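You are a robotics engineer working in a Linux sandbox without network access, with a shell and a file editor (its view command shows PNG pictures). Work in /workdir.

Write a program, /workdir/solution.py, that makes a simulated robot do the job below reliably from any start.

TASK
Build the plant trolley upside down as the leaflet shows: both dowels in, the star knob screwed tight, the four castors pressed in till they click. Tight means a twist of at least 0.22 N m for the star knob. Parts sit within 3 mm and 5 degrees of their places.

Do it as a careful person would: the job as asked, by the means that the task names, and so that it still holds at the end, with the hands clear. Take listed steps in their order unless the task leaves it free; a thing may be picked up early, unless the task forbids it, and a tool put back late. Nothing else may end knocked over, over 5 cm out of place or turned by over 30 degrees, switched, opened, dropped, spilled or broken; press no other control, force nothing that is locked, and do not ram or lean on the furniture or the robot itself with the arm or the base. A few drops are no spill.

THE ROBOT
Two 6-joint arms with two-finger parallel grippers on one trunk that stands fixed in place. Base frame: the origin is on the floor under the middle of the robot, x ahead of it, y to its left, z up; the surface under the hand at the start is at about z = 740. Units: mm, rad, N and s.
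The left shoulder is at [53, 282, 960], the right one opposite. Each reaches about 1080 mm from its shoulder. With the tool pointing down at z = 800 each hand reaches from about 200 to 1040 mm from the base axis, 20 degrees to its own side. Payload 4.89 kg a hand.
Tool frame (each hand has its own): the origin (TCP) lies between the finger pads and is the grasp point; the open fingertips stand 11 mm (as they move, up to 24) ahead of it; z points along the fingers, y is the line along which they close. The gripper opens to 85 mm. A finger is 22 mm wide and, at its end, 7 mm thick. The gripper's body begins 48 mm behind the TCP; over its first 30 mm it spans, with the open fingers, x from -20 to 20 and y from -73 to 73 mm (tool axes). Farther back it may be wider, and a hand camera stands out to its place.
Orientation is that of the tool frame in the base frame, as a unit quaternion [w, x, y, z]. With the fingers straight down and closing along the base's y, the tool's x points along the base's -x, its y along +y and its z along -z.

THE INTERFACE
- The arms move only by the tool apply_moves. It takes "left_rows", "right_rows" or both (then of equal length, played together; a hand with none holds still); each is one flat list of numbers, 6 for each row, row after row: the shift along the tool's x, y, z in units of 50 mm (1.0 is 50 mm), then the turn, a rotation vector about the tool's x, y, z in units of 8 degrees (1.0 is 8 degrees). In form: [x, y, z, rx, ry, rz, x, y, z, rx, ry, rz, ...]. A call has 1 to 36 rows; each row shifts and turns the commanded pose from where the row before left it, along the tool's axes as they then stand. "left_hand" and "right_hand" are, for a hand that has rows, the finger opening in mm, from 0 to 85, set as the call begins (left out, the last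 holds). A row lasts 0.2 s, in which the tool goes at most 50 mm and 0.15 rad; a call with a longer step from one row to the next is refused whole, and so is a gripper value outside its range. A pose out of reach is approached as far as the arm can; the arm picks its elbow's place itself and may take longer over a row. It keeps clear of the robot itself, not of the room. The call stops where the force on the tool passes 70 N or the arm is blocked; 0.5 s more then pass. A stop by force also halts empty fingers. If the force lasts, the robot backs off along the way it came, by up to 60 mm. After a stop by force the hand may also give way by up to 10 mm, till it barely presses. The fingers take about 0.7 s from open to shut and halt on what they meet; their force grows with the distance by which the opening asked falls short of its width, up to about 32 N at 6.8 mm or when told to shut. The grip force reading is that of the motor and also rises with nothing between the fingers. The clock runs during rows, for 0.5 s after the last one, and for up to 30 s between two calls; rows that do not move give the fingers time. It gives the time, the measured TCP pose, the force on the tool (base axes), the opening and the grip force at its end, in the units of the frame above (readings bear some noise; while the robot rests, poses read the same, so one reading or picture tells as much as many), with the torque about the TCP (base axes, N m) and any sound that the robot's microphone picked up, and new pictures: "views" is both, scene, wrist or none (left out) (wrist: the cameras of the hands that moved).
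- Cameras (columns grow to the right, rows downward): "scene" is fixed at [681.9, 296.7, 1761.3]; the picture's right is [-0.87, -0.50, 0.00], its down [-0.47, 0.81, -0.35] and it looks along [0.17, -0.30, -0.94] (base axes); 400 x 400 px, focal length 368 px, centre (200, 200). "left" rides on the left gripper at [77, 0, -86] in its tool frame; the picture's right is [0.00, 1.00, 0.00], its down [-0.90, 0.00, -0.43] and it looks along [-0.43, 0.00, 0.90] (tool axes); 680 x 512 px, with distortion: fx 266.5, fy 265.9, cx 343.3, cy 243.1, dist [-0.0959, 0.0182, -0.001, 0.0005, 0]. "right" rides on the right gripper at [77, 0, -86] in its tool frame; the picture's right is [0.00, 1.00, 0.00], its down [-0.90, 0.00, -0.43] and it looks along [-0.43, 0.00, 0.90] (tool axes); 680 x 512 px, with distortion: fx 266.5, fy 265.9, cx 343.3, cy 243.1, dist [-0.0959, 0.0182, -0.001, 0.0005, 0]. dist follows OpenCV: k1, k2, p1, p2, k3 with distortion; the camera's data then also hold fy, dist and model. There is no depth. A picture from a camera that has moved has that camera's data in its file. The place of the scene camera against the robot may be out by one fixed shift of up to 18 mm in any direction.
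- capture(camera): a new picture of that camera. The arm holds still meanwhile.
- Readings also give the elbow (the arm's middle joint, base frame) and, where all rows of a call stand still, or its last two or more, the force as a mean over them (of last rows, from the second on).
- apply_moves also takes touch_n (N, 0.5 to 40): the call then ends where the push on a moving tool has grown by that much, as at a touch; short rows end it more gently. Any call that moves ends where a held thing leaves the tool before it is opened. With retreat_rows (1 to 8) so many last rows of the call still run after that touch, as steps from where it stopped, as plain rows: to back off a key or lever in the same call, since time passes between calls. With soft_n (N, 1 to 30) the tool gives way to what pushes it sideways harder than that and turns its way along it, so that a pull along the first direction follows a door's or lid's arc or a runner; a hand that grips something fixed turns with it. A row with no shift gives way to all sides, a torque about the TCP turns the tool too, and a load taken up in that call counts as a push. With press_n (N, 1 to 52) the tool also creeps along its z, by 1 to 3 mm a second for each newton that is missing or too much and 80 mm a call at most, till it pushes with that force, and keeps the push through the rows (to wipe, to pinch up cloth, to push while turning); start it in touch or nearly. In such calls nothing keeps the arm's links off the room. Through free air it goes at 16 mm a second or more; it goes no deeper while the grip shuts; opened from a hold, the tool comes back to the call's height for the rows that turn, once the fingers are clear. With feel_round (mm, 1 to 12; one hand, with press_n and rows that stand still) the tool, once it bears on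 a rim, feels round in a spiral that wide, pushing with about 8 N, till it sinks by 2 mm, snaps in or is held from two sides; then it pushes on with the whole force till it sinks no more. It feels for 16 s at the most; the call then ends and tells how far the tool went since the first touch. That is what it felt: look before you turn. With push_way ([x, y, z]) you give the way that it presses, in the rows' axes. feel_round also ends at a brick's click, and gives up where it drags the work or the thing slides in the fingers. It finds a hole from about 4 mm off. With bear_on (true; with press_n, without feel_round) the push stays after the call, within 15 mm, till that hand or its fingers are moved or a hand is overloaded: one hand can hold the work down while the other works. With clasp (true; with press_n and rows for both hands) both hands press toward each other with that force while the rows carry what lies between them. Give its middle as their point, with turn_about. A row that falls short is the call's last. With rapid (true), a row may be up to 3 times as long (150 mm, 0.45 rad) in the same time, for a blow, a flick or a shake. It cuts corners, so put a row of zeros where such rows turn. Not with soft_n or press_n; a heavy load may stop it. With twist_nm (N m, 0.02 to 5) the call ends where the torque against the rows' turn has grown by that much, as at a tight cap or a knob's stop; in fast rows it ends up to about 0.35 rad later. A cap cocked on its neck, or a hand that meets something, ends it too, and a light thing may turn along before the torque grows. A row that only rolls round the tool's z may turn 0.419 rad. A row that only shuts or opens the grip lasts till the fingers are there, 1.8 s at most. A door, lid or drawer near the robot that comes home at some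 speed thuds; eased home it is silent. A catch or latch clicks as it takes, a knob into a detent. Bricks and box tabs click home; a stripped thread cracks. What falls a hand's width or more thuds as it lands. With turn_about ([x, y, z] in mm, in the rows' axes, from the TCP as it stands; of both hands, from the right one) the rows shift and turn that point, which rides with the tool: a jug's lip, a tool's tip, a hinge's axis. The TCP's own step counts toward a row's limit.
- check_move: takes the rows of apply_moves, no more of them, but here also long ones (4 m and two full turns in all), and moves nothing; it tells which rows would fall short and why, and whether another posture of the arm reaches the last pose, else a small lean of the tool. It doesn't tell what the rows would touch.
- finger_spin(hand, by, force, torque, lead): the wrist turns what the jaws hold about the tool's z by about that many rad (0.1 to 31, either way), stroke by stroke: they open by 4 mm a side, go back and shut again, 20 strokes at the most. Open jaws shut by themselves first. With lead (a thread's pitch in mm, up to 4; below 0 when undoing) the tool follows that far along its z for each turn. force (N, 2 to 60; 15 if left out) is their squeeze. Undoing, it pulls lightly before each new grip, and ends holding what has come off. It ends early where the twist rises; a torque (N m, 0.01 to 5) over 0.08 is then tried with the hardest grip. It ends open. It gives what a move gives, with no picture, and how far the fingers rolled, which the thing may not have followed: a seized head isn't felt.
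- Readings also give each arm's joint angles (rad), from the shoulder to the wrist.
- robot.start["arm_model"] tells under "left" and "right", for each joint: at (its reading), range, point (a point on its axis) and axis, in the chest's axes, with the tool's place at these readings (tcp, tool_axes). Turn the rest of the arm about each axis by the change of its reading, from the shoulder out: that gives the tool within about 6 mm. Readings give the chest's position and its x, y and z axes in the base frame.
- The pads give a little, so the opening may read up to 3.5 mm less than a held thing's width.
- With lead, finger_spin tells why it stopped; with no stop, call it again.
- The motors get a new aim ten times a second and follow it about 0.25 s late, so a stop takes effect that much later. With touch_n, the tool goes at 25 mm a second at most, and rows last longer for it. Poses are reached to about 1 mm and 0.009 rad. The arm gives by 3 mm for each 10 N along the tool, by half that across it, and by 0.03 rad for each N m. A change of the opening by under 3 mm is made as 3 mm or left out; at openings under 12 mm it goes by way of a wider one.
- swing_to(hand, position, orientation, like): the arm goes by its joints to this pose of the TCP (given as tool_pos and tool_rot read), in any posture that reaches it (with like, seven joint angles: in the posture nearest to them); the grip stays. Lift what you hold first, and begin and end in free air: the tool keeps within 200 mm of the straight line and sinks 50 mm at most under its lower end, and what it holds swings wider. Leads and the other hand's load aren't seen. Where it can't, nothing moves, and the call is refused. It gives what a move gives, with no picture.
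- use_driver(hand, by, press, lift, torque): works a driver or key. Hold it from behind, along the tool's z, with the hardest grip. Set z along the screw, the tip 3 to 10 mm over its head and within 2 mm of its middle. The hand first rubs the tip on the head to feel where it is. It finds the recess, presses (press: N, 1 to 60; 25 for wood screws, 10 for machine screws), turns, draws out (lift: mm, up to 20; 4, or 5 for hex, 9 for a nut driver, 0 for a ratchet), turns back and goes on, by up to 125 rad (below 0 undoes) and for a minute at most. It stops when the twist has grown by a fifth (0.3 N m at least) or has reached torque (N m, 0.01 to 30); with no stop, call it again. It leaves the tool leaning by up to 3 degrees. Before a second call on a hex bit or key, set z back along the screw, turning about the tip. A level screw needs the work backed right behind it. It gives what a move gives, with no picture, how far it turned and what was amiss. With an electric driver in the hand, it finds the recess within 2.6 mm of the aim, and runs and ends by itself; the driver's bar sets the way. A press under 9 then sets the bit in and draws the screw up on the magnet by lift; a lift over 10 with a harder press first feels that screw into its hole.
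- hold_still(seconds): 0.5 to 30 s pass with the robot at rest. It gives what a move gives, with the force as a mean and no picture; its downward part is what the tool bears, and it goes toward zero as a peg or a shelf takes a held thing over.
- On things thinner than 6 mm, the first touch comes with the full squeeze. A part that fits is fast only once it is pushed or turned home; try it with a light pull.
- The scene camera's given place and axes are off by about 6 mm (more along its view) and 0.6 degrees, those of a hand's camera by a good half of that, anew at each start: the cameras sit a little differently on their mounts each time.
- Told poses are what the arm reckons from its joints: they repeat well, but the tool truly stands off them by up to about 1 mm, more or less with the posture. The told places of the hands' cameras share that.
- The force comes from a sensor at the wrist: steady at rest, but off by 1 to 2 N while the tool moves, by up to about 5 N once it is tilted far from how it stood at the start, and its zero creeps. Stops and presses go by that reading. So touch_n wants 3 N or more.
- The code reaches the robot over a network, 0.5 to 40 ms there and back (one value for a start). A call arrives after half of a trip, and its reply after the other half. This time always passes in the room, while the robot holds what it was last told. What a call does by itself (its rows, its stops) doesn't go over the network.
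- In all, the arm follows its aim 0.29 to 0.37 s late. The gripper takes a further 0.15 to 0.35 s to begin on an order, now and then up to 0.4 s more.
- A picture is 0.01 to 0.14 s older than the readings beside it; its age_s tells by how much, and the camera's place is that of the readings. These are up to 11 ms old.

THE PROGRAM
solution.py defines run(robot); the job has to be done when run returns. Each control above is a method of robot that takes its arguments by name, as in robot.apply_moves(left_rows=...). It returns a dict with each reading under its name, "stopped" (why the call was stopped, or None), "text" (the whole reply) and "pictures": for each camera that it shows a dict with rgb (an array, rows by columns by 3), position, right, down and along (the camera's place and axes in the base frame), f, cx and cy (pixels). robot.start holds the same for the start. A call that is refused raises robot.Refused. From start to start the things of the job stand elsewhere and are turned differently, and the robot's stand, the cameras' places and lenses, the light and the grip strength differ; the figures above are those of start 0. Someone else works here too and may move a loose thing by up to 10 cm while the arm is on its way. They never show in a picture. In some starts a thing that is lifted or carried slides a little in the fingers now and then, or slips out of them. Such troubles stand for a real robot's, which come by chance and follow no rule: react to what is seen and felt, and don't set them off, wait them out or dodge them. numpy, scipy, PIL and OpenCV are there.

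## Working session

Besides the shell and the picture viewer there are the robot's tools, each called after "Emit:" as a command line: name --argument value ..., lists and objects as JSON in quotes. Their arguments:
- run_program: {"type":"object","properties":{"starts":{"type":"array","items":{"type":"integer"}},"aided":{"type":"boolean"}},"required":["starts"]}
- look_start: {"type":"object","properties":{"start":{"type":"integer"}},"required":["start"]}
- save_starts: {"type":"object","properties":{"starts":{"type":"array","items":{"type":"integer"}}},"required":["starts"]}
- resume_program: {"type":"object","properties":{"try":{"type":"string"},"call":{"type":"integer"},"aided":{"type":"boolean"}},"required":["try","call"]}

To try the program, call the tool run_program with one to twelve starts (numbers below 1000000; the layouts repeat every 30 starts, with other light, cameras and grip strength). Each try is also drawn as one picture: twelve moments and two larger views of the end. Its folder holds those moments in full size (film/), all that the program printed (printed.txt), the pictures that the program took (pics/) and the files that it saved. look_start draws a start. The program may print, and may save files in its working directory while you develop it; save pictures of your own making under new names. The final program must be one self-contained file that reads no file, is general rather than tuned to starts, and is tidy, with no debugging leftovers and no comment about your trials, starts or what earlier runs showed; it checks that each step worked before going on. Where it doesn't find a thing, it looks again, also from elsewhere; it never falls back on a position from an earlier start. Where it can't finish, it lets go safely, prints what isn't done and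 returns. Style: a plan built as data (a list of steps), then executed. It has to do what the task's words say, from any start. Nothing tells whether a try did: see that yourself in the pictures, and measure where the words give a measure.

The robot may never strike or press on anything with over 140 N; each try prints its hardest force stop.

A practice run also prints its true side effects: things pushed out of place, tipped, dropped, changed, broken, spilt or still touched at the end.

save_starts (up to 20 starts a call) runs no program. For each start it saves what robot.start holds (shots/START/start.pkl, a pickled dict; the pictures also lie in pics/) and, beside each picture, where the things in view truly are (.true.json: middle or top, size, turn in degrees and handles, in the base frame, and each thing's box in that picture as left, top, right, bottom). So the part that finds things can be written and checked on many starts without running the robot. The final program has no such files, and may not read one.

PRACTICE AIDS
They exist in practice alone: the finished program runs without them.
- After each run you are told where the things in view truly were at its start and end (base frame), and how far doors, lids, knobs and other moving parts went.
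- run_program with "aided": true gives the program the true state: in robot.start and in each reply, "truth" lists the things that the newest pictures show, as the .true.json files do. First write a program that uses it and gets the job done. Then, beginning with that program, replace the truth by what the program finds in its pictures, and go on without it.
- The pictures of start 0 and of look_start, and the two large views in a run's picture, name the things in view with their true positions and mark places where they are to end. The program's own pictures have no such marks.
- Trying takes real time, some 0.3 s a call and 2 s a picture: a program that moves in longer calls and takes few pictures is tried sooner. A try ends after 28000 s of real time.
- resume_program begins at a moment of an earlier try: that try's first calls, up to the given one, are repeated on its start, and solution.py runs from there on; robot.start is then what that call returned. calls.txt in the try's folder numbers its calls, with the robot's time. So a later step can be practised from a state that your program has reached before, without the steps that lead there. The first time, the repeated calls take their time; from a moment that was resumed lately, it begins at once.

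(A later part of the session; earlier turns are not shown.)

Emit:
run_program --starts '[2,3,4,5,6,7,8,9]' --aided true

```text
start 2: the program ran to its end; ended at 475 s after 249 calls; force stops 0; side effects: none; picture: runs/018_start2/film.png
truly, at the start (base frame, mm): lower batten middle [935.0, 302.0, 774.0], turned 0.0 degrees; upper batten middle [935.0, 388.0, 774.0], turned 0.0 degrees; locating dowel middle [840.0, 230.0, 768.0], turned -90.0 degrees; locating dowel middle [900.0, 230.0, 768.0], turned -90.0 degrees; star knob middle [850.0, -130.0, 766.0], turned 0.0 degrees; stem castor middle [845.0, -224.0, 790.0], turned -90.0 degrees; stem castor middle [845.0, -309.0, 790.0], turned -90.0 degrees; stem castor middle [925.0, -224.0, 790.0], turned -90.0 degrees; stem castor middle [925.0, -309.0, 790.0], turned -90.0 degrees
truly, at the end (base frame, mm): lower batten middle [966.0, 41.0, 779.0], turned -91.0 degrees; upper batten middle [966.0, 41.0, 779.0], turned -2.0 degrees; locating dowel middle [964.0, -19.0, 773.0], turned -90.0 degrees; locating dowel middle [966.0, 101.0, 773.0], turned -91.0 degrees; star knob middle [965.0, 41.0, 806.0], turned -138.0 degrees; stem castor middle [1073.0, 34.0, 806.0], turned -28.0 degrees; stem castor middle [960.0, 136.0, 806.0], turned -144.0 degrees; stem castor middle [883.0, 5.0, 786.0], turned 164.0 degrees; stem castor middle [958.0, -65.0, 806.0], turned -135.0 degrees; trolley deck middle [965.0, 41.0, 776.0], turned -90.0 degrees; trolley kit board middle [965.0, 40.0, 756.0], turned -90.0 degrees
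truly, parts that move: island right top drawer slides from 0 (shut) to 351 (open) mm: 0 at the start, 0 to 0 on the way, 0 at the end; first panel cam turns from 0 (shut) to 170 (open) degrees: -0 at the start, -0 to -0 on the way, -0 at the end
5.0, -309.0, 790.0] -90.0 0 off [0.  0.5 0. ] 
r shut p[ 925.  -314.2  800.2] e[ 0.   0.  -0.5] er[ 0.4  0.2 -0.3] F[ 2.1  1.6 -0.8] Tz 0.27 gap 26.8 q 0.71 1.14  
r lifted p[ 924.7 -314.4  885.3] e[-0.3 -0.2 -0.4] er[0.2 0.  0.1] F[ 1.8  1.4 -1.4] Tz 0.24 gap 26.8 q 0.67 1.13  
   stem castor [925.0, -309.0, 875.0] -89.0 0 off [ 0.3  0.7 -0.1] 
   stem castor [911.0, -112.0, 847.0] -134.0 1 off [-0.6  0.9  0.1] 
r hover p[954.9 -70.3 835.6] e[-0.1 -0.3  0.4] er[-0.4 -0.1  0. ] F[ 1.9  0.8 -1.5] Tz 0.08 gap 26.8 q 1.05 2.70  
   stem castor [958.0, -66.0, 825.0] -134.0 1 off [-0.2  1.1 -0.4] 
r enter p[954.9 -70.2 826.6] e[-0.1 -0.2  0.4] er[-0.4 -0.1  0.1] F[ 2.2  0.7 -1.1] Tz 0.11 gap 26.8 q 1.04 2.70  
r seat p[955.3 -70.1 817.8] e[ 0.3 -0.1  4.6] er[ 0.  -0.5  0.1] F[1.3 0.2 5.2] Tz 0.1 gap 26.8 q 1.04 2.70  
r push p[955.2 -70.  816.1] e[ 0.2 -0.  16.7] er[ 0.5 -1.4  0. ] F[-0.5  0.3 26.2] Tz 0.25 gap 26.8 q 1.04 2.71  snap
r unload p[955.4 -69.7 816.4] e[0.4 0.3 1.3] er[-0.2 -0.4 -0.3] F[2.6 1.  1.9] Tz 0.18 gap 26.8 q 1.04 2.70  
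   stem castor [958.0, -66.0, 806.0] -134.0 0 off [-0.3  0.7  0. ] 
   stem castor [921.0, -227.0, 792.0] -105.0 11 off [-4.  -2.5  2. ] <<<<<<<<
   stem castor [921.0, -227.0, 792.0] -105.0 11 off [0. 0. 0.] <<<<<<<<
r shut p[ 923.5 -232.6  803.9] e[ 2.5 -0.9  1.2] er[ 0.2 -1.  -0.6] F[12.4  1.9 -0.1] Tz 0.08 gap 25.6 q 0.81 1.29  
r lifted p[ 920.6 -232.4  887.3] e[-0.4 -0.7 -0.4] er[ 0.1 -0.2 -0.3] F[ 2.4  1.4 -1.2] Tz 0.31 gap 25.6 q 0.77 1.29  
   stem castor [920.0, -225.0, 875.0] -93.0 5 off [ 2.1  1.8 -0.4] <<<<<<<<
   stem castor [814.0, -12.0, 845.0] -138.0 5 off [ 1.3 -0.1 -0.7] <<<<<<<<
r hover p[856.3  28.4 836.6] e[-0.  -0.  -0.3] er[-0.  -0.1  0.2] F[ 1.7  0.8 -1.5] Tz 0.06 gap 25.6 q 1.29 2.81  
   stem castor [859.0, 34.0, 824.0] -137.0 5 off [ 0.7 -0.3 -0.7] <<<<<<<<
r enter p[856.   28.3 832.5] e[-0.3 -0.1  4.6] er[ 0.2 -0.6  0.2] F[0.9 0.3 8. ] Tz 0.09 gap 25.6 q 1.29 2.81  
BLOCKED
r feel p[862.7  24.8 826.4] e[ 6.4 -3.6 -4.5] er[ 0.9 -1.3  1.1] F[4.8 3.  5.4] Tz 0.12 gap 22.8 q 1.27 2.80  
r seat p[861.2  23.5 824.2] e[-1.5 -1.3  9.3] er[ 0.2 -0.4  0. ] F[-0.6 -1.5 12.3] Tz 0.2 gap 22.8 q 1.28 2.80  
r push p[861.   22.6 818.7] e[-1.7 -2.2 17.7] er[ 0.4 -0.7  0.2] F[-2.9 -3.3 28.4] Tz 0.15 gap 23.2 q 1.28 2.80  
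r unload p[861.8  23.5 819.8] e[-0.9 -1.3  2.1] er[-0.4  0.5  0.1] F[ 1.  -0.4  1.4] Tz 0.1 gap 22.8 q 1.27 2.80  
   stem castor [883.0, 5.0, 786.0] 164.0 105 off [ 24.7 -29.3 -20. ] <<<<<<<<

start 3: the program ran to its end; ended at 468 s after 250 calls; force stops 0; side effects: none; picture: runs/018_start3/film.png
truly, at the start (base frame, mm): lower batten middle [935.0, 302.0, 774.0], turned 0.0 degrees; upper batten middle [935.0, 388.0, 774.0], turned 0.0 degrees; locating dowel middle [840.0, 230.0, 768.0], turned -90.0 degrees; locating dowel middle [900.0, 230.0, 768.0], turned -90.0 degrees; star knob middle [850.0, -130.0, 766.0], turned 0.0 degrees; stem castor middle [845.0, -224.0, 790.0], turned -90.0 degrees; stem castor middle [845.0, -309.0, 790.0], turned -90.0 degrees; stem castor middle [925.0, -224.0, 790.0], turned -90.0 degrees; stem castor middle [925.0, -309.0, 790.0], turned -90.0 degrees; trolley deck middle [965.0, 40.0, 776.0], turned -90.0 degrees
truly, at the end (base frame, mm): lower batten middle [967.0, 39.0, 779.0], turned -90.0 degrees; upper batten middle [966.0, 38.0, 779.0], turned 0.0 degrees; locating dowel middle [967.0, -21.0, 773.0], turned -89.0 degrees; locating dowel middle [967.0, 99.0, 773.0], turned -89.0 degrees; star knob middle [966.0, 39.0, 806.0], turned -122.0 degrees; stem castor middle [1074.0, 35.0, 806.0], turned -26.0 degrees; stem castor middle [959.0, 134.0, 806.0], turned -142.0 degrees; stem castor middle [861.0, 31.0, 806.0], turned -127.0 degrees; stem castor middle [961.0, -67.0, 806.0], turned -135.0 degrees; trolley deck middle [966.0, 39.0, 776.0], turned -90.0 degrees; trolley kit board middle [965.0, 40.0, 756.0], turned -90.0 degrees
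truly, parts that move: first panel cam turns from 0 (shut) to 170 (open) degrees: -0 at the start, -0 to -0 on the way, -0 at the end
800.4] e[ 0.4  0.3 -0.3] er[-0.1 -0.  -0.3] F[ 0.1 -1.6 -1.3] Tz -0.05 gap 26.4 q 0.72 1.14  
r lifted p[ 925.5 -314.   885. ] e[ 0.5  0.2 -0.7] er[-0.1 -0.  -0.3] F[ 0.1 -1.3 -2. ] Tz -0.04 gap 26.4 q 0.67 1.14  
   stem castor [925.0, -309.0, 875.0] -90.0 0 off [-0.1  0.6  0.4] 
   stem castor [916.0, -113.0, 845.0] -135.0 0 off [ 1.4 -0.  -0.4] 
r hover p[957.7 -70.6 834.9] e[ 0.2  0.5 -0.5] er[-0.1 -0.1  0. ] F[-0.8 -0.1 -0.3] Tz -0.09 gap 26.4 q 1.04 2.70  
   stem castor [962.0, -67.0, 825.0] -135.0 0 off [1.5 0.2 0.5] 
r enter p[957.5 -70.8 825.8] e[ 0.   0.3 -0.6] er[-0.1 -0.1  0. ] F[-0.5 -0.1  0.5] Tz -0.05 gap 26.4 q 1.03 2.70  
r seat p[957.5 -71.  817.6] e[0.  0.1 4.2] er[ 0.3 -0.4  0.1] F[-1.2  1.   9. ] Tz -0.05 gap 26.4 q 1.03 2.70  
r push p[957.  -71.1 816.2] e[-0.5  0.  16.7] er[ 0.8 -1.2  0.3] F[-6.1 -1.4 27.6] Tz 0.02 gap 26.4 q 1.03 2.71  snap
r unload p[957.5 -70.9 816.5] e[0.  0.2 1.3] er[ 0.1 -0.3  0.4] F[-3.4 -0.7  4.6] Tz 0.06 gap 26.4 q 1.03 2.70  
   stem castor [962.0, -67.0, 806.0] -135.0 0 off [1.7 0.7 0. ] 
   stem castor [927.0, -223.0, 790.0] -81.0 0 off [2.  1.5 0. ] 
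   stem castor [927.0, -223.0, 790.0] -81.0 0 off [0. 0. 0.] 
r shut p[ 925.8 -227.4  801.2] e[-1.2  0.3  0.5] er[0.1 0.4 0. ] F[-2.8 -1.7 -0.7] Tz -0.05 gap 26.8 q 0.76 1.29  
r lifted p[ 926.7 -227.6  886.1] e[-0.3  0.1  0.4] er[ 0.1 -0.1 -0.1] F[-0.6 -1.5 -2.6] Tz -0.12 gap 26.8 q 0.73 1.29  
   stem castor [928.0, -224.0, 875.0] -82.0 1 off [-0.  -0.8  0.1] 
   stem castor [813.0, -14.0, 845.0] -127.0 1 off [-0.7  0.2 -0.2] 
r hover p[856.2  30.  836. ] e[-0.1 -0.1 -0.2] er[-0.  -0.1  0.2] F[-0.2 -0.2 -0.1] Tz -0.03 gap 26.8 q 1.29 2.81  
   stem castor [860.0, 32.0, 825.0] -127.0 1 off [-0.2 -0.2  0.2] 
r enter p[856.   29.7 832. ] e[-0.3 -0.4  4.8] er[ 0.2 -0.6  0.2] F[-1.1 -0.7  7.5] Tz 0.03 gap 26.8 q 1.29 2.81  
BLOCKED
r feel p[857.1  29.2 818.5] e[0. 0. 0.] er[0. 0. 0.] F[-0.4  0.3  1.3] Tz -0.09 gap 26.8 q 1.28 2.82 stopped in row 5 (right hand): it sank and bears again, or is held from two sides; the commanded pose is now the measured one 
r seat p[857.1  29.2 818.5] e[0.  0.  4.3] er[-0.1 -0.1  0. ] F[-0.4  0.1  0.5] Tz -0.09 gap 26.8 q 1.28 2.82  
r push p[857.2  29.1 817. ] e[ 0.1 -0.1 16.7] er[ 0.6 -0.9  0.1] F[-0.9  0.1 20.7] Tz -0.03 gap 26.8 q 1.28 2.82  snap
r unload p[857.6  29.5 819.8] e[0.5 0.3 3.8] er[-0.2  0.3  0.1] F[ 0.  -0.5 -2.1] Tz -0.02 gap 26.8 q 1.28 2.82  
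   stem castor [861.0, 31.0, 806.0] -127.0 0 off [ 0.7 -1.3  0. ]

start 4: the program ran to its end; ended at 482 s after 245 calls; force stops 0; side effects: none; picture: runs/018_start4/film.png
truly, at the start (base frame, mm): lower batten middle [935.0, 302.0, 774.0], turned 0.0 degrees; upper batten middle [935.0, 388.0, 774.0], turned 0.0 degrees; locating dowel middle [840.0, 230.0, 768.0], turned -90.0 degrees; locating dowel middle [900.0, 230.0, 768.0], turned -90.0 degrees; star knob middle [850.0, -130.0, 766.0], turned 0.0 degrees; stem castor middle [845.0, -224.0, 790.0], turned -90.0 degrees; stem castor middle [845.0, -309.0, 790.0], turned -90.0 degrees; stem castor middle [925.0, -224.0, 790.0], turned -90.0 degrees; stem castor middle [925.0, -309.0, 790.0], turned -90.0 degrees
truly, at the end (base frame, mm): lower batten middle [967.0, 39.0, 779.0], turned -90.0 degrees; upper batten middle [967.0, 39.0, 779.0], turned 0.0 degrees; locating dowel middle [966.0, -21.0, 773.0], turned -91.0 degrees; locating dowel middle [966.0, 99.0, 773.0], turned -75.0 degrees; star knob middle [966.0, 39.0, 806.0], turned -129.0 degrees; stem castor middle [1075.0, 35.0, 806.0], turned -26.0 degrees; stem castor middle [960.0, 134.0, 806.0], turned -143.0 degrees; stem castor middle [861.0, 33.0, 806.0], turned -136.0 degrees; stem castor middle [961.0, -67.0, 806.0], turned -135.0 degrees; trolley deck middle [966.0, 39.0, 776.0], turned -90.0 degrees; trolley kit board middle [965.0, 40.0, 756.0], turned -90.0 degrees; trolley leaflet middle [1256.0, -7.0, 873.0], turned -91.0 degrees
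truly, parts that move: first panel cam turns from 0 (shut) to 170 (open) degrees: -0 at the start, -0 to -0 on the way, -0 at the end
gap 25.9 q 0.52 2.99  snap
r unload p[956.  130.5 817.2] e[0.1 0.1 1.4] er[ 0.1 -0.4 -0.2] F[0.7 0.6 3.4] Tz -0.01 gap 25.9 q 0.52 2.98  
   stem castor [960.0, 134.0, 806.0] -143.0 0 off [0.6 0.7 0. ] 
   stem castor [925.0, -309.0, 790.0] -90.0 0 off [0.  0.5 0. ] 
r shut p[ 925.5 -313.9  800.8] e[0.5 0.3 0.1] er[ 0.1 -0.1 -0.1] F[-0.4 -0.2  1.2] Tz 0.06 gap 26.3 q 0.72 1.14  
r lifted p[ 925.3 -313.3  885.6] e[ 0.3  0.9 -0.1] er[ 0.1 -0.1 -0.1] F[ 0.2 -0.1  0.1] Tz 0.07 gap 26.3 q 0.67 1.14  
   stem castor [925.0, -308.0, 875.0] -91.0 0 off [0.2 0.9 0.2] 
   stem castor [916.0, -113.0, 846.0] -135.0 0 off [ 1.  -0.1  0.8] 
r hover p[957.9 -71.3 835.5] e[ 0.3 -0.1 -0.3] er[-0.5  0.1  0.1] F[-0.9  0.5  0.6] Tz -0.11 gap 26.3 q 1.04 2.69  
   stem castor [961.0, -68.0, 825.0] -135.0 1 off [ 0.4 -0.1  0.3] 
r enter p[957.9 -71.4 826.1] e[ 0.3 -0.2 -0.7] er[-0.4  0.1  0.2] F[-1.1  1.1  1. ] Tz -0.12 gap 26.3 q 1.03 2.69  
r seat p[957.8 -71.2 817.9] e[ 0.2 -0.   4.1] er[-0.1 -0.2  0.1] F[-1.2 -0.2  9.5] Tz -0.03 gap 26.3 q 1.03 2.70  
r push p[957.4 -71.4 816.2] e[-0.2 -0.2 16.3] er[ 0.5 -1.3  0.2] F[-2.8 -0.1 28.3] Tz 0.15 gap 26.3 q 1.03 2.70  snap
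r unload p[957.6 -71.2 816.5] e[ 0.  -0.   1.3] er[-0.1 -0.4  0.1] F[-0.6  0.6  4.4] Tz 0.04 gap 26.3 q 1.03 2.70  
   stem castor [961.0, -68.0, 806.0] -135.0 0 off [ 0.7 -0.3  0. ] 
   stem castor [924.0, -224.0, 790.0] -91.0 0 off [-1.   0.5  0. ] 
r shut p[ 924.5 -229.4  801.1] e[-0.5 -0.2  0.4] er[-0.3  0.   0. ] F[-1.2 -0.2  1.6] Tz -0.07 gap 25.9 q 0.77 1.29  
r lifted p[ 924.8 -229.7  886.1] e[-0.2 -0.5  0.4] er[-0.3  0.   0. ] F[-0.3 -0.3  0.8] Tz 0.01 gap 25.9 q 0.74 1.29  
   stem castor [925.0, -224.0, 875.0] -91.0 0 off [-0.3  0.8  0. ] 
   stem castor [815.0, -12.0, 845.0] -136.0 0 off [0.3 1.1 0.1] 
r hover p[856.7  29.5 835.9] e[ 0.3  0.4 -0.2] er[ 0.   0.1 -0. ] F[-0.5  0.   0.7] Tz -0.03 gap 25.9 q 1.29 2.82  
   stem castor [861.0, 34.0, 824.0] -136.0 0 off [ 0.5  1.4 -0.8] 
r enter p[856.6  29.4 826. ] e[ 0.2  0.3 -1.1] er[ 0.   0.1 -0. ] F[-0.3  0.7  1.4] Tz -0.06 gap 25.9 q 1.29 2.82  
r seat p[856.8  29.  818.4] e[ 0.4 -0.1  4.3] er[ 0.2 -0.3 -0. ] F[-1.  -0.2 11. ] Tz 0.0 gap 25.9 q 1.28 2.82  
r push p[856.   28.6 817. ] e[-0.4 -0.5 16.8] er[ 0.8 -1.3  0.1] F[-2.7 -1.2 31.2] Tz 0.04 gap 25.9 q 1.28 2.82  snap
r unload p[856.4  29.  817.3] e[-0.  -0.1  1.3] er[ 0.1 -0.2  0.1] F[-0.2  0.3  3.9] Tz 0.03 gap 25.9 q 1.28 2.81  
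   stem castor [861.0, 33.0, 806.0] -136.0 0 off [0.7 0.7 0. ]

start 5: the program ran to its end; ended at 468 s after 243 calls; force stops 0; side effects: none; picture: runs/018_start5/film.png
truly, at the start (base frame, mm): lower batten middle [935.0, 302.0, 774.0], turned 0.0 degrees; upper batten middle [935.0, 388.0, 774.0], turned 0.0 degrees; locating dowel middle [840.0, 230.0, 768.0], turned -90.0 degrees; locating dowel middle [900.0, 230.0, 768.0], turned -90.0 degrees; star knob middle [850.0, -130.0, 766.0], turned 0.0 degrees; stem castor middle [845.0, -224.0, 790.0], turned -90.0 degrees; stem castor middle [845.0, -309.0, 790.0], turned -90.0 degrees; stem castor middle [925.0, -224.0, 790.0], turned -90.0 degrees; stem castor middle [925.0, -309.0, 790.0], turned -90.0 degrees
truly, at the end (base frame, mm): lower batten middle [967.0, 39.0, 779.0], turned -90.0 degrees; upper batten middle [967.0, 40.0, 779.0], turned 0.0 degrees; locating dowel middle [966.0, -21.0, 773.0], turned -90.0 degrees; locating dowel middle [967.0, 99.0, 773.0], turned -90.0 degrees; star knob middle [966.0, 39.0, 806.0], turned -138.0 degrees; stem castor middle [1074.0, 36.0, 806.0], turned -26.0 degrees; stem castor middle [960.0, 134.0, 806.0], turned -143.0 degrees; stem castor middle [860.0, 34.0, 806.0], turned -138.0 degrees; stem castor middle [961.0, -67.0, 806.0], turned -134.0 degrees; trolley deck middle [966.0, 39.0, 776.0], turned -90.0 degrees; trolley kit board middle [965.0, 40.0, 756.0], turned -90.0 degrees; trolley leaflet middle [1253.0, 55.0, 873.0], turned -94.0 degrees
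truly, parts that move: first panel cam turns from 0 (shut) to 170 (open) degrees: -0 at the start, -0 to -0 on the way, -0 at the end
 Tz 0.15 gap 26.4 q 0.52 2.98  snap
r unload p[956.  131.1 817.3] e[0.2 0.1 1.3] er[-0.2 -0.1 -0. ] F[2.3 0.2 2.8] Tz 0.17 gap 26.4 q 0.52 2.98  
   stem castor [960.0, 134.0, 806.0] -143.0 0 off [0.6 0.7 0. ] 
   stem castor [925.0, -309.0, 790.0] -90.0 0 off [0.  0.5 0. ] 
r shut p[ 924.9 -314.1  800.4] e[-0.1  0.1 -0.3] er[ 0.3  0.  -0.1] F[ 1.1  1.  -0.7] Tz 0.12 gap 26.4 q 0.71 1.13  
r lifted p[ 924.9 -314.4  885.5] e[-0.1 -0.2 -0.2] er[ 0.2 -0.  -0.1] F[ 1.6  0.6 -2. ] Tz 0.16 gap 26.4 q 0.67 1.13  
   stem castor [925.0, -309.0, 875.0] -89.0 0 off [-0.   0.8 -0.1] 
   stem castor [914.0, -114.0, 846.0] -134.0 0 off [ 0.2  0.5 -0.2] 
r hover p[957.  -70.7 835.5] e[0.  0.2 0.1] er[0.1 0.1 0. ] F[ 1.  -0.2 -0.7] Tz 0.12 gap 26.4 q 1.04 2.70  
   stem castor [961.0, -67.0, 825.0] -134.0 1 off [ 0.7  0.5 -0.1] 
r enter p[957.2 -71.2 826.5] e[ 0.2 -0.3  0.1] er[0.1 0.1 0. ] F[ 1.3 -0.2 -0.2] Tz 0.13 gap 26.4 q 1.04 2.70  
r seat p[957.1 -71.2 818. ] e[ 0.1 -0.3  4.6] er[ 0.4 -0.4  0.2] F[ 0.9 -0.1  7.3] Tz 0.19 gap 26.4 q 1.03 2.70  
r push p[956.8 -71.2 816.5] e[-0.2 -0.3 17. ] er[ 0.8 -1.3  0.2] F[-0.9  0.3 26.9] Tz 0.12 gap 26.4 q 1.03 2.71  snap
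r unload p[957.1 -70.9 816.9] e[ 0.1 -0.   1.4] er[ 0.1 -0.3  0.2] F[2.  0.6 2.3] Tz 0.17 gap 26.4 q 1.03 2.70  
   stem castor [961.0, -67.0, 806.0] -134.0 0 off [0.7 0.7 0. ] 
   stem castor [924.0, -224.0, 790.0] -93.0 0 off [-1.   0.5  0. ] 
r shut p[ 924.8 -229.5  800.8] e[-0.2 -0.3  0.1] er[ 0.2  0.2 -0.2] F[ 1.5  0.9 -0.9] Tz 0.12 gap 26.4 q 0.78 1.29  
r lifted p[ 925.1 -229.5  885.8] e[ 0.1 -0.3  0.1] er[ 0.2  0.2 -0.2] F[ 1.2  0.7 -2. ] Tz 0.08 gap 26.4 q 0.74 1.29  
   stem castor [925.0, -224.0, 875.0] -93.0 0 off [-0.3  0.5  0. ] 
   stem castor [814.0, -11.0, 846.0] -138.0 0 off [-0.9  1.2 -0.7] 
r hover p[856.8  29.8 835.5] e[ 0.2 -0.1 -0.3] er[-0.   0.1  0.1] F[ 1.1 -0.1 -0.4] Tz 0.12 gap 26.4 q 1.29 2.81  
   stem castor [860.0, 34.0, 825.0] -138.0 0 off [-0.5  0.8  0.3] 
r enter p[857.   29.7 826.5] e[ 0.4 -0.2 -0.3] er[-0.   0.1  0.1] F[ 1.   0.  -0.4] Tz 0.13 gap 26.4 q 1.28 2.81  
r seat p[856.9  29.9 818.3] e[ 0.3 -0.   4.5] er[ 0.3 -0.1  0.2] F[ 0.8 -0.2  7.1] Tz 0.15 gap 26.4 q 1.28 2.82  
r push p[856.9  29.2 816.8] e[ 0.3 -0.7 16.9] er[ 0.8 -1.2  0.3] F[-2.3 -2.6 27.9] Tz 0.08 gap 26.4 q 1.28 2.82  snap
r unload p[857.2  29.6 817.1] e[ 0.6 -0.3  1.3] er[-0.  -0.2  0. ] F[ 0.4 -1.5  3.4] Tz 0.08 gap 26.4 q 1.28 2.81  
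   stem castor [860.0, 34.0, 806.0] -138.0 0 off [-0.3  0.7  0. ]

start 6: the program ran to its end; ended at 301 s after 153 calls; force stops 0; side effects: none; picture: runs/018_start6/film.png
truly, at the start (base frame, mm): lower batten middle [935.0, 302.0, 774.0], turned 0.0 degrees; upper batten middle [935.0, 388.0, 774.0], turned 0.0 degrees; locating dowel middle [840.0, 230.0, 768.0], turned -90.0 degrees; locating dowel middle [900.0, 230.0, 768.0], turned -90.0 degrees; star knob middle [850.0, -130.0, 766.0], turned 0.0 degrees; stem castor middle [845.0, -224.0, 790.0], turned -90.0 degrees; stem castor middle [845.0, -309.0, 790.0], turned -90.0 degrees; stem castor middle [925.0, -224.0, 790.0], turned -90.0 degrees; stem castor middle [925.0, -309.0, 790.0], turned -90.0 degrees
truly, at the end (base frame, mm): lower batten middle [966.0, 38.0, 779.0], turned -90.0 degrees; upper batten middle [966.0, 38.0, 779.0], turned 1.0 degrees; star knob middle [965.0, 39.0, 806.0], turned -144.0 degrees; stem castor middle [949.0, -131.0, 768.0], turned -124.0 degrees; stem castor middle [845.0, -309.0, 790.0], turned -90.0 degrees; stem castor middle [925.0, -224.0, 790.0], turned -90.0 degrees; stem castor middle [925.0, -309.0, 790.0], turned -90.0 degrees; trolley kit board middle [965.0, 40.0, 756.0], turned -90.0 degrees; trolley deck middle [965.0, 39.0, 776.0], turned -90.0 degrees; trolley leaflet middle [1284.0, 57.0, 873.0], turned -83.0 degrees; seat cover middle [962.0, -519.0, 798.0], its own corners [[832.0, -636.0, 799.0], [1080.0, -641.0, 799.0], [1087.0, -409.0, 799.0], [839.0, -404.0, 799.0]], 100% lying open; stool seat board middle [960.0, -520.0, 789.0], turned 0.0 degrees
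truly, parts that move: island right top drawer slides from 0 (shut) to 351 (open) mm: 0 at the start, 0 to 0 on the way, 0 at the end; first panel cam turns from 0 (shut) to 170 (open) degrees: -0 at the start, -0 to -0 on the way, -0 at the end
7.0, 830.0] 1.0 0 off [ 0.1  1.6 -0.1] 
l hover p[918.3  40.3 829. ] e[ 0.  -0.3  0.1] er[-0.  -0.3  0.1] F[ 1.   0.2 -1.4] Tz 0.04 gap 39.9 q 0.99 -2.88  
   upper batten [966.0, 41.0, 810.0] 1.0 1 off [ 0.9  1.2 -0.3] 
l enter p[918.8  40.6 819.8] e[ 0.5 -0.  -0.1] er[-0.  -0.3  0.1] F[ 1.7 -0.4 -0.4] Tz 0.06 gap 39.9 q 0.99 -2.88  
l seat p[918.3  39.6 811.1] e[ 0.  -1.  16.2] er[ 0.9 -1.8 -0.1] F[-5.  -1.  20.5] Tz 0.12 gap 40.3 q 1.00 -2.89  
l push p[918.1  39.5 809.7] e[-0.2 -1.1 18. ] er[ 0.9 -1.8 -0.1] F[-5.5  0.6 23.9] Tz 0.13 gap 40.3 q 1.00 -2.88  
l unload p[918.9  40.1 810.7] e[ 0.6 -0.5  2. ] er[ 0.3 -0.4 -0.3] F[-0.1 -1.3  2.1] Tz 0.02 gap 40.3 q 0.99 -2.88  
   upper batten [964.0, 38.0, 793.0] 1.0 36 off [-1. -2. 14.] <<<<<<<<
   star knob [850.0, -130.0, 766.0] 0.0 0 off [ 0.   0.  -0.5] 
l shut p[ 845.9 -122.1  781.1] e[0.1 0.6 0.1] er[ 0.2 -0.1 -0.3] F[-0.2 -0.9  0.3] Tz 0.18 gap 35.7 q 1.00 2.60  
l lifted p[ 846.1 -121.9  866.1] e[0.3 0.8 0.1] er[ 0.2 -0.1 -0.3] F[-0.5 -0.5 -1. ] Tz 0.17 gap 35.7 q 1.02 2.60  
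   star knob [850.0, -130.0, 851.0] 0.0 0 off [-0.2 -0.2 -0.5] 
   star knob [929.0, 57.0, 834.0] 35.0 0 off [-0.3 -0.5 -0.6] 
l hover p[957.1  44.3 827.1] e[0.  0.2 0. ] er[-0.  -0.3 -0.1] F[ 0.3  0.8 -0.7] Tz 0.0 gap 35.7 q 0.99 2.99  
   star knob [965.0, 40.0, 812.0] 35.0 0 off [-0.1 -0.1 -0.6] 
l enter p[956.8  44.2 823. ] e[-0.3  0.1  4.9] er[-0.2 -0.5 -0.2] F[0.4 1.3 6.8] Tz -0.06 gap 35.7 q 0.99 2.99  
l stroke p[964.8  49.3 821.7] e[0.2 0.4 4.1] er[-0.3 -0.5  0.3] F[-2.7 -0.4  6. ] Tz 0.28 gap 35.7 q 0.39 1.80  
l pull p[964.6  48.6 823.3] e[-0.  -0.3 -2.3] er[-0.2 -0.4  0.2] F[-1.6 -0.7 -7.9] Tz 0.27 gap 35.7 q 0.39 1.80  
l stroke p[964.   49.2 822.3] e[-0.6  0.3  0.7] er[-0.3  0.1  0.2] F[1.2 0.  1.6] Tz 0.3 gap 35.7 q 0.38 1.80  
l stroke p[963.9  49.4 821.8] e[-0.7  0.5  0.2] er[-0.2  0.1  0.1] F[-1.9 -0.3 -0.2] Tz 0.29 gap 35.7 q 0.38 1.80  
   star knob [965.0, 39.0, 806.0] -144.0 0 off [ 0. -1. -1.] 
   stem castor [845.0, -224.0, 790.0] -90.0 0 off [0.  0.5 0. ] 
l shut p[ 844.6 -210.9  806.6] e[-0.4  0.1  0.6] er[-0.2 -0.3 -0. ] F[-1.6  0.  -0.3] Tz 0.35 gap 22.9 q 0.44 2.16  
l lifted p[ 844.4 -210.8  891.1] e[-0.6  0.2  0.1] er[-0.2 -0.3 -0. ] F[-2.5  0.3 -0.9] Tz 0.42 gap 22.9 q 0.47 2.16  
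   stem castor [844.0, -224.0, 874.0] -91.0 0 off [-0.8  0.4 -0.5] 
TROUBLE the left arm met something on its way: stopped in row 12 (left hand): the held thing left the tool; the commanded pose is now the measured one

start 7: the program ran to its end; ended at 474 s after 247 calls; force stops 0; side effects: none; picture: runs/018_start7/film.png
truly, at the start (base frame, mm): lower batten middle [935.0, 302.0, 774.0], turned 0.0 degrees; upper batten middle [935.0, 388.0, 774.0], turned 0.0 degrees; locating dowel middle [840.0, 230.0, 768.0], turned -90.0 degrees; locating dowel middle [900.0, 230.0, 768.0], turned -90.0 degrees; star knob middle [850.0, -130.0, 766.0], turned 0.0 degrees; stem castor middle [845.0, -224.0, 790.0], turned -90.0 degrees; stem castor middle [845.0, -309.0, 790.0], turned -90.0 degrees; stem castor middle [925.0, -224.0, 790.0], turned -90.0 degrees; stem castor middle [925.0, -309.0, 790.0], turned -90.0 degrees; seat cover middle [962.0, -519.0, 798.0], its own corners [[832.0, -636.0, 799.0], [1080.0, -641.0, 799.0], [1087.0, -409.0, 799.0], [839.0, -404.0, 799.0]], 100% lying open; stool seat board middle [960.0, -520.0, 789.0], turned 0.0 degrees
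truly, at the end (base frame, mm): lower batten middle [966.0, 38.0, 779.0], turned -91.0 degrees; upper batten middle [966.0, 39.0, 779.0], turned 0.0 degrees; locating dowel middle [965.0, -21.0, 773.0], turned -93.0 degrees; locating dowel middle [966.0, 99.0, 773.0], turned -99.0 degrees; star knob middle [965.0, 39.0, 806.0], turned -144.0 degrees; stem castor middle [1074.0, 34.0, 806.0], turned -26.0 degrees; stem castor middle [960.0, 133.0, 807.0], turned -144.0 degrees; stem castor middle [859.0, 34.0, 806.0], turned -140.0 degrees; stem castor middle [958.0, -68.0, 806.0], turned -135.0 degrees; trolley deck middle [965.0, 39.0, 776.0], turned -90.0 degrees; trolley kit board middle [965.0, 40.0, 756.0], turned -90.0 degrees; trolley leaflet middle [1283.0, 7.0, 873.0], turned -101.0 degrees
truly, parts that move: first panel cam turns from 0 (shut) to 170 (open) degrees: -0 at the start, -0 to -0 on the way, -0 at the end
25.0, -309.0, 790.0] -90.0 0 off [0.  0.5 0. ] 
r shut p[ 924.7 -314.3  801.2] e[-0.3 -0.1  0.5] er[-0.3  0.  -0.1] F[ 1.4 -2.3  1.2] Tz 0.09 gap 25.6 q 0.72 1.14  
r lifted p[ 924.5 -314.2  886.1] e[-0.5  0.   0.4] er[-0.3  0.   0. ] F[ 0.9 -2.4  0.2] Tz 0.03 gap 25.6 q 0.67 1.14  
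   stem castor [925.0, -308.0, 875.0] -90.0 0 off [0.2 1.4 0.1] 
   stem castor [912.0, -114.0, 846.0] -135.0 1 off [ 1.   1.1 -0.1] 
r hover p[954.4 -71.9 835.7] e[-0.2  0.  -0.5] er[-0.2 -0.2  0.1] F[ 0.2 -1.   4. ] Tz 0.11 gap 25.6 q 1.06 2.70  
   stem castor [960.0, -68.0, 825.0] -135.0 1 off [1.9 0.7 0.5] 
r enter p[954.4 -72.1 831.9] e[-0.2 -0.2  4.7] er[ 0.1 -0.5  0.2] F[-0.6 -1.4 12.7] Tz 0.16 gap 25.6 q 1.05 2.70  
BLOCKED
r feel p[950.9 -71.7 818.7] e[0. 0. 0.] er[0. 0. 0.] F[ 0.6 -1.6  5.7] Tz 0.19 gap 25.2 q 1.07 2.70 stopped in row 5 (right hand): it sank and bears again, or is held from two sides; the commanded pose is now the measured one 
r seat p[950.9 -71.8 818.7] e[ 0.  -0.1  4.5] er[0.1 0.  0. ] F[ 0.5 -1.2  4.5] Tz 0.18 gap 25.2 q 1.07 2.70  
r push p[951.  -71.7 817.3] e[ 0.1  0.  17. ] er[ 0.6 -0.8  0.2] F[ 0.1 -1.1 23.3] Tz 0.18 gap 25.2 q 1.06 2.70  snap
r unload p[951.3 -71.6 820.7] e[0.4 0.1 4.4] er[-0.2  0.   0.2] F[ 0.6 -0.6  1.5] Tz 0.24 gap 25.2 q 1.06 2.69  
   stem castor [958.0, -68.0, 806.0] -135.0 0 off [-0.3  0.7  0. ] 
   stem castor [924.0, -224.0, 790.0] -95.0 0 off [-1.   0.5  0. ] 
r shut p[ 924.8 -228.7  800.9] e[-0.2  0.5  0.2] er[ 0.1 -0.2  0.1] F[ 1.3 -2.6  1. ] Tz 0.08 gap 26.0 q 0.78 1.29  
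r lifted p[ 924.  -229.2  885.7] e[-1.  0.  0.] er[ 0.1 -0.2  0.1] F[ 0.9 -2.4  0.3] Tz 0.02 gap 26.0 q 0.75 1.28  
   stem castor [924.0, -224.0, 875.0] -96.0 0 off [-0.2  1.   0.2] 
   stem castor [814.0, -12.0, 846.0] -141.0 0 off [1.1 1.6 0.3] 
r hover p[855.1  29.6 836.1] e[-0.1  0.2  0.2] er[-0.1 -0.3 -0.1] F[ 0.6 -1.6  3.8] Tz 0.18 gap 26.0 q 1.30 2.82  
   stem castor [859.0, 34.0, 825.0] -141.0 0 off [ 0.8  1.6 -0.2] 
r enter p[855.4  29.9 826. ] e[ 0.2  0.5 -0.9] er[-0.1 -0.3 -0.1] F[ 0.7 -1.2  3.9] Tz 0.18 gap 26.0 q 1.29 2.82  
r seat p[855.   29.8 817.8] e[-0.2  0.4  3.9] er[-0.  -0.5 -0. ] F[-0.2 -1.7 10.9] Tz 0.2 gap 26.0 q 1.29 2.82  
r push p[854.6  29.6 816.3] e[-0.6  0.2 16.3] er[ 0.8 -1.4  0. ] F[-5.  -3.3 33.1] Tz 0.16 gap 26.0 q 1.29 2.82  snap
r unload p[855.   29.9 816.6] e[-0.2  0.5  1.3] er[-0.  -0.6  0.1] F[-2.2 -2.5  7.7] Tz 0.23 gap 26.0 q 1.29 2.81  
   stem castor [859.0, 34.0, 806.0] -140.0 0 off [0.7 1.7 0. ]

start 8: the program ran to its end; ended at 164 s after 90 calls; force stops 0; side effects: none; picture: runs/018_start8/film.png
truly, at the start (base frame, mm): lower batten middle [935.0, 302.0, 774.0], turned 0.0 degrees; upper batten middle [935.0, 388.0, 774.0], turned 0.0 degrees; locating dowel middle [840.0, 230.0, 768.0], turned -90.0 degrees; locating dowel middle [900.0, 230.0, 768.0], turned -90.0 degrees; star knob middle [850.0, -130.0, 766.0], turned 0.0 degrees; stem castor middle [845.0, -224.0, 790.0], turned -90.0 degrees; stem castor middle [845.0, -309.0, 790.0], turned -90.0 degrees; stem castor middle [925.0, -224.0, 790.0], turned -90.0 degrees; stem castor middle [925.0, -309.0, 790.0], turned -90.0 degrees
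truly, at the end (base frame, mm): lower batten middle [966.0, 39.0, 779.0], turned -90.0 degrees; upper batten middle [922.0, 390.0, 774.0], turned -2.0 degrees; locating dowel middle [965.0, 100.0, 773.0], turned -90.0 degrees; star knob middle [850.0, -130.0, 766.0], turned 0.0 degrees; stem castor middle [845.0, -224.0, 790.0], turned -90.0 degrees; stem castor middle [845.0, -309.0, 790.0], turned -90.0 degrees; stem castor middle [925.0, -224.0, 790.0], turned -90.0 degrees; stem castor middle [925.0, -309.0, 790.0], turned -90.0 degrees; first panel cam middle [1150.0, 650.0, 836.0], turned to -0.0 degrees (shut 0.0, open 170.0); trolley deck middle [965.0, 40.0, 776.0], turned -90.0 degrees; trolley kit board middle [965.0, 40.0, 756.0], turned -90.0 degrees
truly, parts that move: island right top drawer slides from 0 (shut) to 351 (open) mm: 0 at the start, 0 to 0 on the way, 0 at the end; first panel cam turns from 0 (shut) to 170 (open) degrees: -0 at the start, -0 to -0 on the way, -0 at the end
0.   0.1] F[ 0.5 -1.3 -0.1] Tz 0.04 gap 10.1 q 1.38 2.58  
   locating dowel [900.0, 230.0, 853.0] -90.0 2 off [0.5 0.  0.1] 
   locating dowel [941.0, 118.0, 809.0] -90.0 2 off [0.2 1.  0.4] 
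l hover p[958.8 104.6 815.3] e[ 0.2 -0.1  0.7] er[-0.1  0.  -0. ] F[ 0.5 -1.8  0.3] Tz 0.1 gap 10.1 q 0.97 2.74  
   locating dowel [965.0, 100.0, 788.0] -90.0 2 off [-0.2  0.1  0.3] 
l enter p[958.7 104.5 806.8] e[ 0.1 -0.2  1.2] er[-0.1  0.  -0. ] F[ 0.2 -1.5  0.2] Tz 0.09 gap 10.1 q 0.97 2.73  
l seat p[958.8 104.5 800.6] e[ 0.2 -0.2  3. ] er[-0.2 -0.1 -0.1] F[-0.2 -1.   4.3] Tz 0.05 gap 10.1 q 0.97 2.73  
l push p[958.8 104.4 800.4] e[ 0.2 -0.3  7.3] er[-0.3 -0.4 -0.1] F[-1.6 -1.  10.7] Tz 0.03 gap 10.1 q 0.97 2.73  
l unload p[958.9 104.4 800.6] e[ 0.3 -0.3  1.2] er[-0.1 -0.  -0.1] F[ 0.3 -1.2  2.7] Tz 0.05 gap 10.1 q 0.96 2.74  
   locating dowel [965.0, 100.0, 773.0] -90.0 0 off [0. 0. 0.] 
   lower batten [935.0, 302.0, 774.0] 0.0 0 off [0. 0. 0.] 
l shut p[886.9 309.7 791. ] e[ 0.7 -0.   0.3] er[-0.2  0.1  0.3] F[-0.3 -2.5 -0.5] Tz 0.32 gap 40.2 q 1.58 2.99  
l lifted p[886.8 309.6 875.8] e[ 0.6 -0.1  0.1] er[-0.1  0.1  0.2] F[-0.5 -2.3 -1.9] Tz 0.26 gap 40.2 q 1.60 2.99  
   lower batten [937.0, 302.0, 859.0] -9.0 0 off [2.1 0.1 0.2] 
   lower batten [964.0, 56.0, 832.0] -90.0 1 off [ 0.5 -0.8  0.7] 
l hover p[965.7  88.6 826.9] e[ 0.4 -0.1 -0.1] er[0.2 0.1 0.2] F[1.1 0.  0.5] Tz -0.2 gap 40.2 q 0.30 1.60  
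   lower batten [966.0, 39.0, 811.0] -90.0 1 off [ 0.4 -0.9  1.2] 
l enter p[965.4  88.8 818.3] e[0.1 0.1 0.3] er[0.2 0.2 0.2] F[ 0.7  0.5 -0.2] Tz -0.17 gap 40.2 q 0.30 1.60  
l seat p[965.4  88.8 795.8] e[0.1 0.1 2.8] er[0.5 0.1 0.1] F[ 0.6 -1.   4.6] Tz -0.15 gap 40.2 q 0.31 1.60  
l push p[965.5  88.9 795.7] e[0.2 0.2 6. ] er[0.2 0.  0.3] F[-1.3 -0.7  9.2] Tz -0.17 gap 40.2 q 0.31 1.60  
l unload p[965.5  88.9 795.7] e[0.2 0.2 1. ] er[0.1 0.1 0.1] F[ 1.3 -0.5  1. ] Tz -0.2 gap 40.2 q 0.31 1.60  
   lower batten [966.0, 39.0, 779.0] -90.0 0 off [ 1. -1.  0.] 
   upper batten [935.0, 388.0, 774.0] 0.0 0 off [0. 0. 0.] 
l shut p[889.3 389.5 793. ] e[ 0.6 -0.1  0.6] er[0.1 0.1 0.1] F[-0.9 -1.8 -0.7] Tz 0.22 gap 40.2 q 1.51 2.98  
l lifted p[888.6 389.7 877.1] e[-0.1  0.1 -0.3] er[0.2 0.2 0.1] F[-0.9 -1.7 -2.3] Tz 0.16 gap 40.2 q 1.50 2.98  
   upper batten [935.0, 389.0, 858.0] -2.0 0 off [ 0.7  0.7 -0. ] 
TROUBLE the left arm met something on its way: stopped in row 6 (left hand): the held thing left the tool; the commanded pose is now the measured one

start 9: the program ran to its end; ended at 112 s after 64 calls; force stops 0; side effects: none; picture: runs/018_start9/film.png
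truly, at the start (base frame, mm): lower batten middle [935.0, 302.0, 774.0], turned 0.0 degrees; upper batten middle [935.0, 388.0, 774.0], turned 0.0 degrees; locating dowel middle [840.0, 230.0, 768.0], turned -90.0 degrees; locating dowel middle [900.0, 230.0, 768.0], turned -90.0 degrees; star knob middle [850.0, -130.0, 766.0], turned 0.0 degrees; stem castor middle [845.0, -224.0, 790.0], turned -90.0 degrees; stem castor middle [845.0, -309.0, 790.0], turned -90.0 degrees; stem castor middle [925.0, -224.0, 790.0], turned -90.0 degrees; stem castor middle [925.0, -309.0, 790.0], turned -90.0 degrees
truly, at the end (base frame, mm): lower batten middle [1002.0, 141.0, 779.0], turned -48.0 degrees; upper batten middle [935.0, 388.0, 774.0], turned 0.0 degrees; locating dowel middle [964.0, -21.0, 773.0], turned -90.0 degrees; locating dowel middle [965.0, 99.0, 773.0], turned -90.0 degrees; star knob middle [850.0, -130.0, 766.0], turned 0.0 degrees; stem castor middle [845.0, -224.0, 790.0], turned -90.0 degrees; stem castor middle [845.0, -309.0, 790.0], turned -90.0 degrees; stem castor middle [925.0, -224.0, 790.0], turned -90.0 degrees; stem castor middle [925.0, -309.0, 790.0], turned -90.0 degrees; trolley deck middle [964.0, 39.0, 776.0], turned -90.0 degrees; trolley kit board middle [965.0, 40.0, 756.0], turned -90.0 degrees; trolley leaflet middle [1257.0, 94.0, 873.0], turned -91.0 degrees
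0 q 1.59 2.58  
   locating dowel [840.0, 230.0, 853.0] -90.0 1 off [ 0.1 -0.2  0.1] 
   locating dowel [941.0, -3.0, 808.0] -90.0 1 off [ 0.  -0.   0.2] 
l hover p[959.1 -15.  814.2] e[ 0.5  0.4 -0. ] er[-0.1 -0.  -0.1] F[ 0.8 -0.9  0.4] Tz 0.02 gap 10.0 q 0.70 2.86  
   locating dowel [966.0, -20.0, 787.0] -90.0 1 off [ 0.5 -0.4  0. ] 
l enter p[958.8 -15.1 805. ] e[ 0.2  0.3 -0.2] er[-0.2  0.  -0.1] F[ 0.9 -1.1  0.9] Tz 0.03 gap 10.0 q 0.70 2.86  
l seat p[958.7 -15.5 800.2] e[ 0.1 -0.1  3. ] er[-0.2 -0.1 -0.1] F[ 0.8 -0.5  4.8] Tz 0.03 gap 10.0 q 0.70 2.86  
l push p[958.7 -15.5 800.1] e[ 0.1 -0.1  7.4] er[-0.3 -0.4 -0.1] F[-0.1  0.  10.6] Tz -0.03 gap 10.0 q 0.70 2.86  
l unload p[958.8 -15.6 800.2] e[ 0.2 -0.2  1.1] er[-0.2 -0.1 -0.1] F[ 2.1 -0.6  3. ] Tz 0.02 gap 10.0 q 0.70 2.86  
   locating dowel [965.0, -20.0, 773.0] -89.0 0 off [0. 0. 0.] 
   locating dowel [900.0, 230.0, 768.0] -90.0 0 off [0. 0. 0.] 
l shut p[894.1 234.8 795. ] e[0.7 0.2 0. ] er[-0.   0.1 -0. ] F[ 1.3 -0.9  0.3] Tz 0.01 gap 10.0 q 1.39 2.58  
l lifted p[893.8 234.8 880.4] e[0.4 0.2 0.4] er[-0.   0.1 -0. ] F[ 1.5 -0.7 -0.1] Tz -0.04 gap 10.0 q 1.37 2.58  
   locating dowel [900.0, 230.0, 853.0] -90.0 1 off [ 0.3  0.  -0.4] 
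   locating dowel [941.0, 118.0, 808.0] -90.0 1 off [ 0.3  0.6 -0.3] 
l hover p[959.4 105.2 814. ] e[0.4 0.4 0. ] er[-0.   0.1 -0. ] F[ 1.4 -0.4  0.6] Tz -0.04 gap 10.0 q 0.96 2.73  
   locating dowel [966.0, 101.0, 787.0] -90.0 1 off [0.7 0.6 0. ] 
l enter p[959.3 104.9 804.8] e[ 0.3  0.1 -0.2] er[-0.   0.1 -0. ] F[ 0.8 -2.2  0.6] Tz 0.05 gap 10.0 q 0.96 2.73  
l seat p[959.1 104.8 799.5] e[0.1 0.  2.5] er[-0.1 -0.1 -0. ] F[ 0.2 -0.9  5.4] Tz -0.01 gap 10.0 q 0.96 2.73  
l push p[959.1 104.7 799.4] e[ 0.1 -0.1  6.9] er[-0.3 -0.3 -0.1] F[-1.  -1.  11.2] Tz 0.0 gap 10.0 q 0.97 2.73  
l unload p[959.2 104.7 799.5] e[ 0.2 -0.1  1.1] er[-0.   0.1 -0.1] F[ 0.7 -1.2  3.3] Tz 0.03 gap 10.0 q 0.96 2.73  
   locating dowel [965.0, 100.0, 773.0] -89.0 0 off [0. 0. 0.] 
   lower batten [935.0, 302.0, 774.0] 0.0 0 off [0. 0. 0.] 
l shut p[885.9 310.1 791.6] e[-0.3  0.4  0.9] er[-0.1 -0.1  0.1] F[-0.1 -1.2  3.2] Tz 0.1 gap 40.0 q 1.58 2.99  
l lifted p[885.9 310.  876.1] e[-0.3  0.3  0.4] er[-0.1  0.  -0. ] F[ 0.2 -1.7 -0.7] Tz 0.13 gap 40.0 q 1.60 2.99  
   lower batten [935.0, 303.0, 858.0] -9.0 0 off [ 0.   1.2 -0.4] 
TROUBLE the left arm met something on its way: stopped in row 32 (left hand): the held thing left the tool; the commanded pose is now the measured one
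```

```bash
cd /workdir; grep -E "<<<|BLOCKED|not in truth" runs/018_start*/printed.txt | cut -c1-170; for s in 6 8 9; do tail -3 runs/018_start$s/calls.txt; done; rm -f /tmp/m.png; python3 - <<'E'
import cv2,numpy as np,glob
ims=[]
for s in (6,8,9):
    a=cv2.imread(f'runs/018_start{s}/film.png');ims.append(a[600:,:])
cv2.imwrite('/tmp/m.png',np.vstack([np.hstack([a[:,120:520],a[:,690:1230]]) for a in ims]))
E
```

```text
runs/018_start2/printed.txt:   stem castor [921.0, -227.0, 792.0] -105.0 11 off [-4.  -2.5  2. ] <<<<<<<<
runs/018_start2/printed.txt:   stem castor [921.0, -227.0, 792.0] -105.0 11 off [0. 0. 0.] <<<<<<<<
runs/018_start2/printed.txt:   stem castor [920.0, -225.0, 875.0] -93.0 5 off [ 2.1  1.8 -0.4] <<<<<<<<
runs/018_start2/printed.txt:   stem castor [814.0, -12.0, 845.0] -138.0 5 off [ 1.3 -0.1 -0.7] <<<<<<<<
runs/018_start2/printed.txt:   stem castor [859.0, 34.0, 824.0] -137.0 5 off [ 0.7 -0.3 -0.7] <<<<<<<<
runs/018_start2/printed.txt:BLOCKED
runs/018_start2/printed.txt:   stem castor [883.0, 5.0, 786.0] 164.0 105 off [ 24.7 -29.3 -20. ] <<<<<<<<
runs/018_start3/printed.txt:BLOCKED
runs/018_start4/printed.txt:BLOCKED
runs/018_start4/printed.txt:   lower batten [965.0, 40.0, 789.0] -92.0 5 off [ 0.  0. 10.] <<<<<<<<
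runs/018_start6/printed.txt:BLOCKED
runs/018_start6/printed.txt:   lower batten [963.0, 38.0, 779.0] -88.0 0 off [-2. -2.  0.] <<<<<<<<
runs/018_start6/printed.txt:   upper batten [964.0, 38.0, 793.0] 1.0 36 off [-1. -2. 14.] <<<<<<<<
runs/018_start7/printed.txt:BLOCKED
runs/018_start7/printed.txt:   stem castor [960.0, 134.0, 807.0] -144.0 0 off [2.6 1.7 1. ] <<<<<<<<
runs/018_start7/printed.txt:BLOCKED
151 297.9 s apply_moves
152 297.9 s capture
153 300.6 s apply_moves
88 161.8 s apply_moves
89 161.9 s capture
90 163.6 s apply_moves
62 105.0 s apply_moves
63 105.0 s capture
64 111.8 s apply_moves
```

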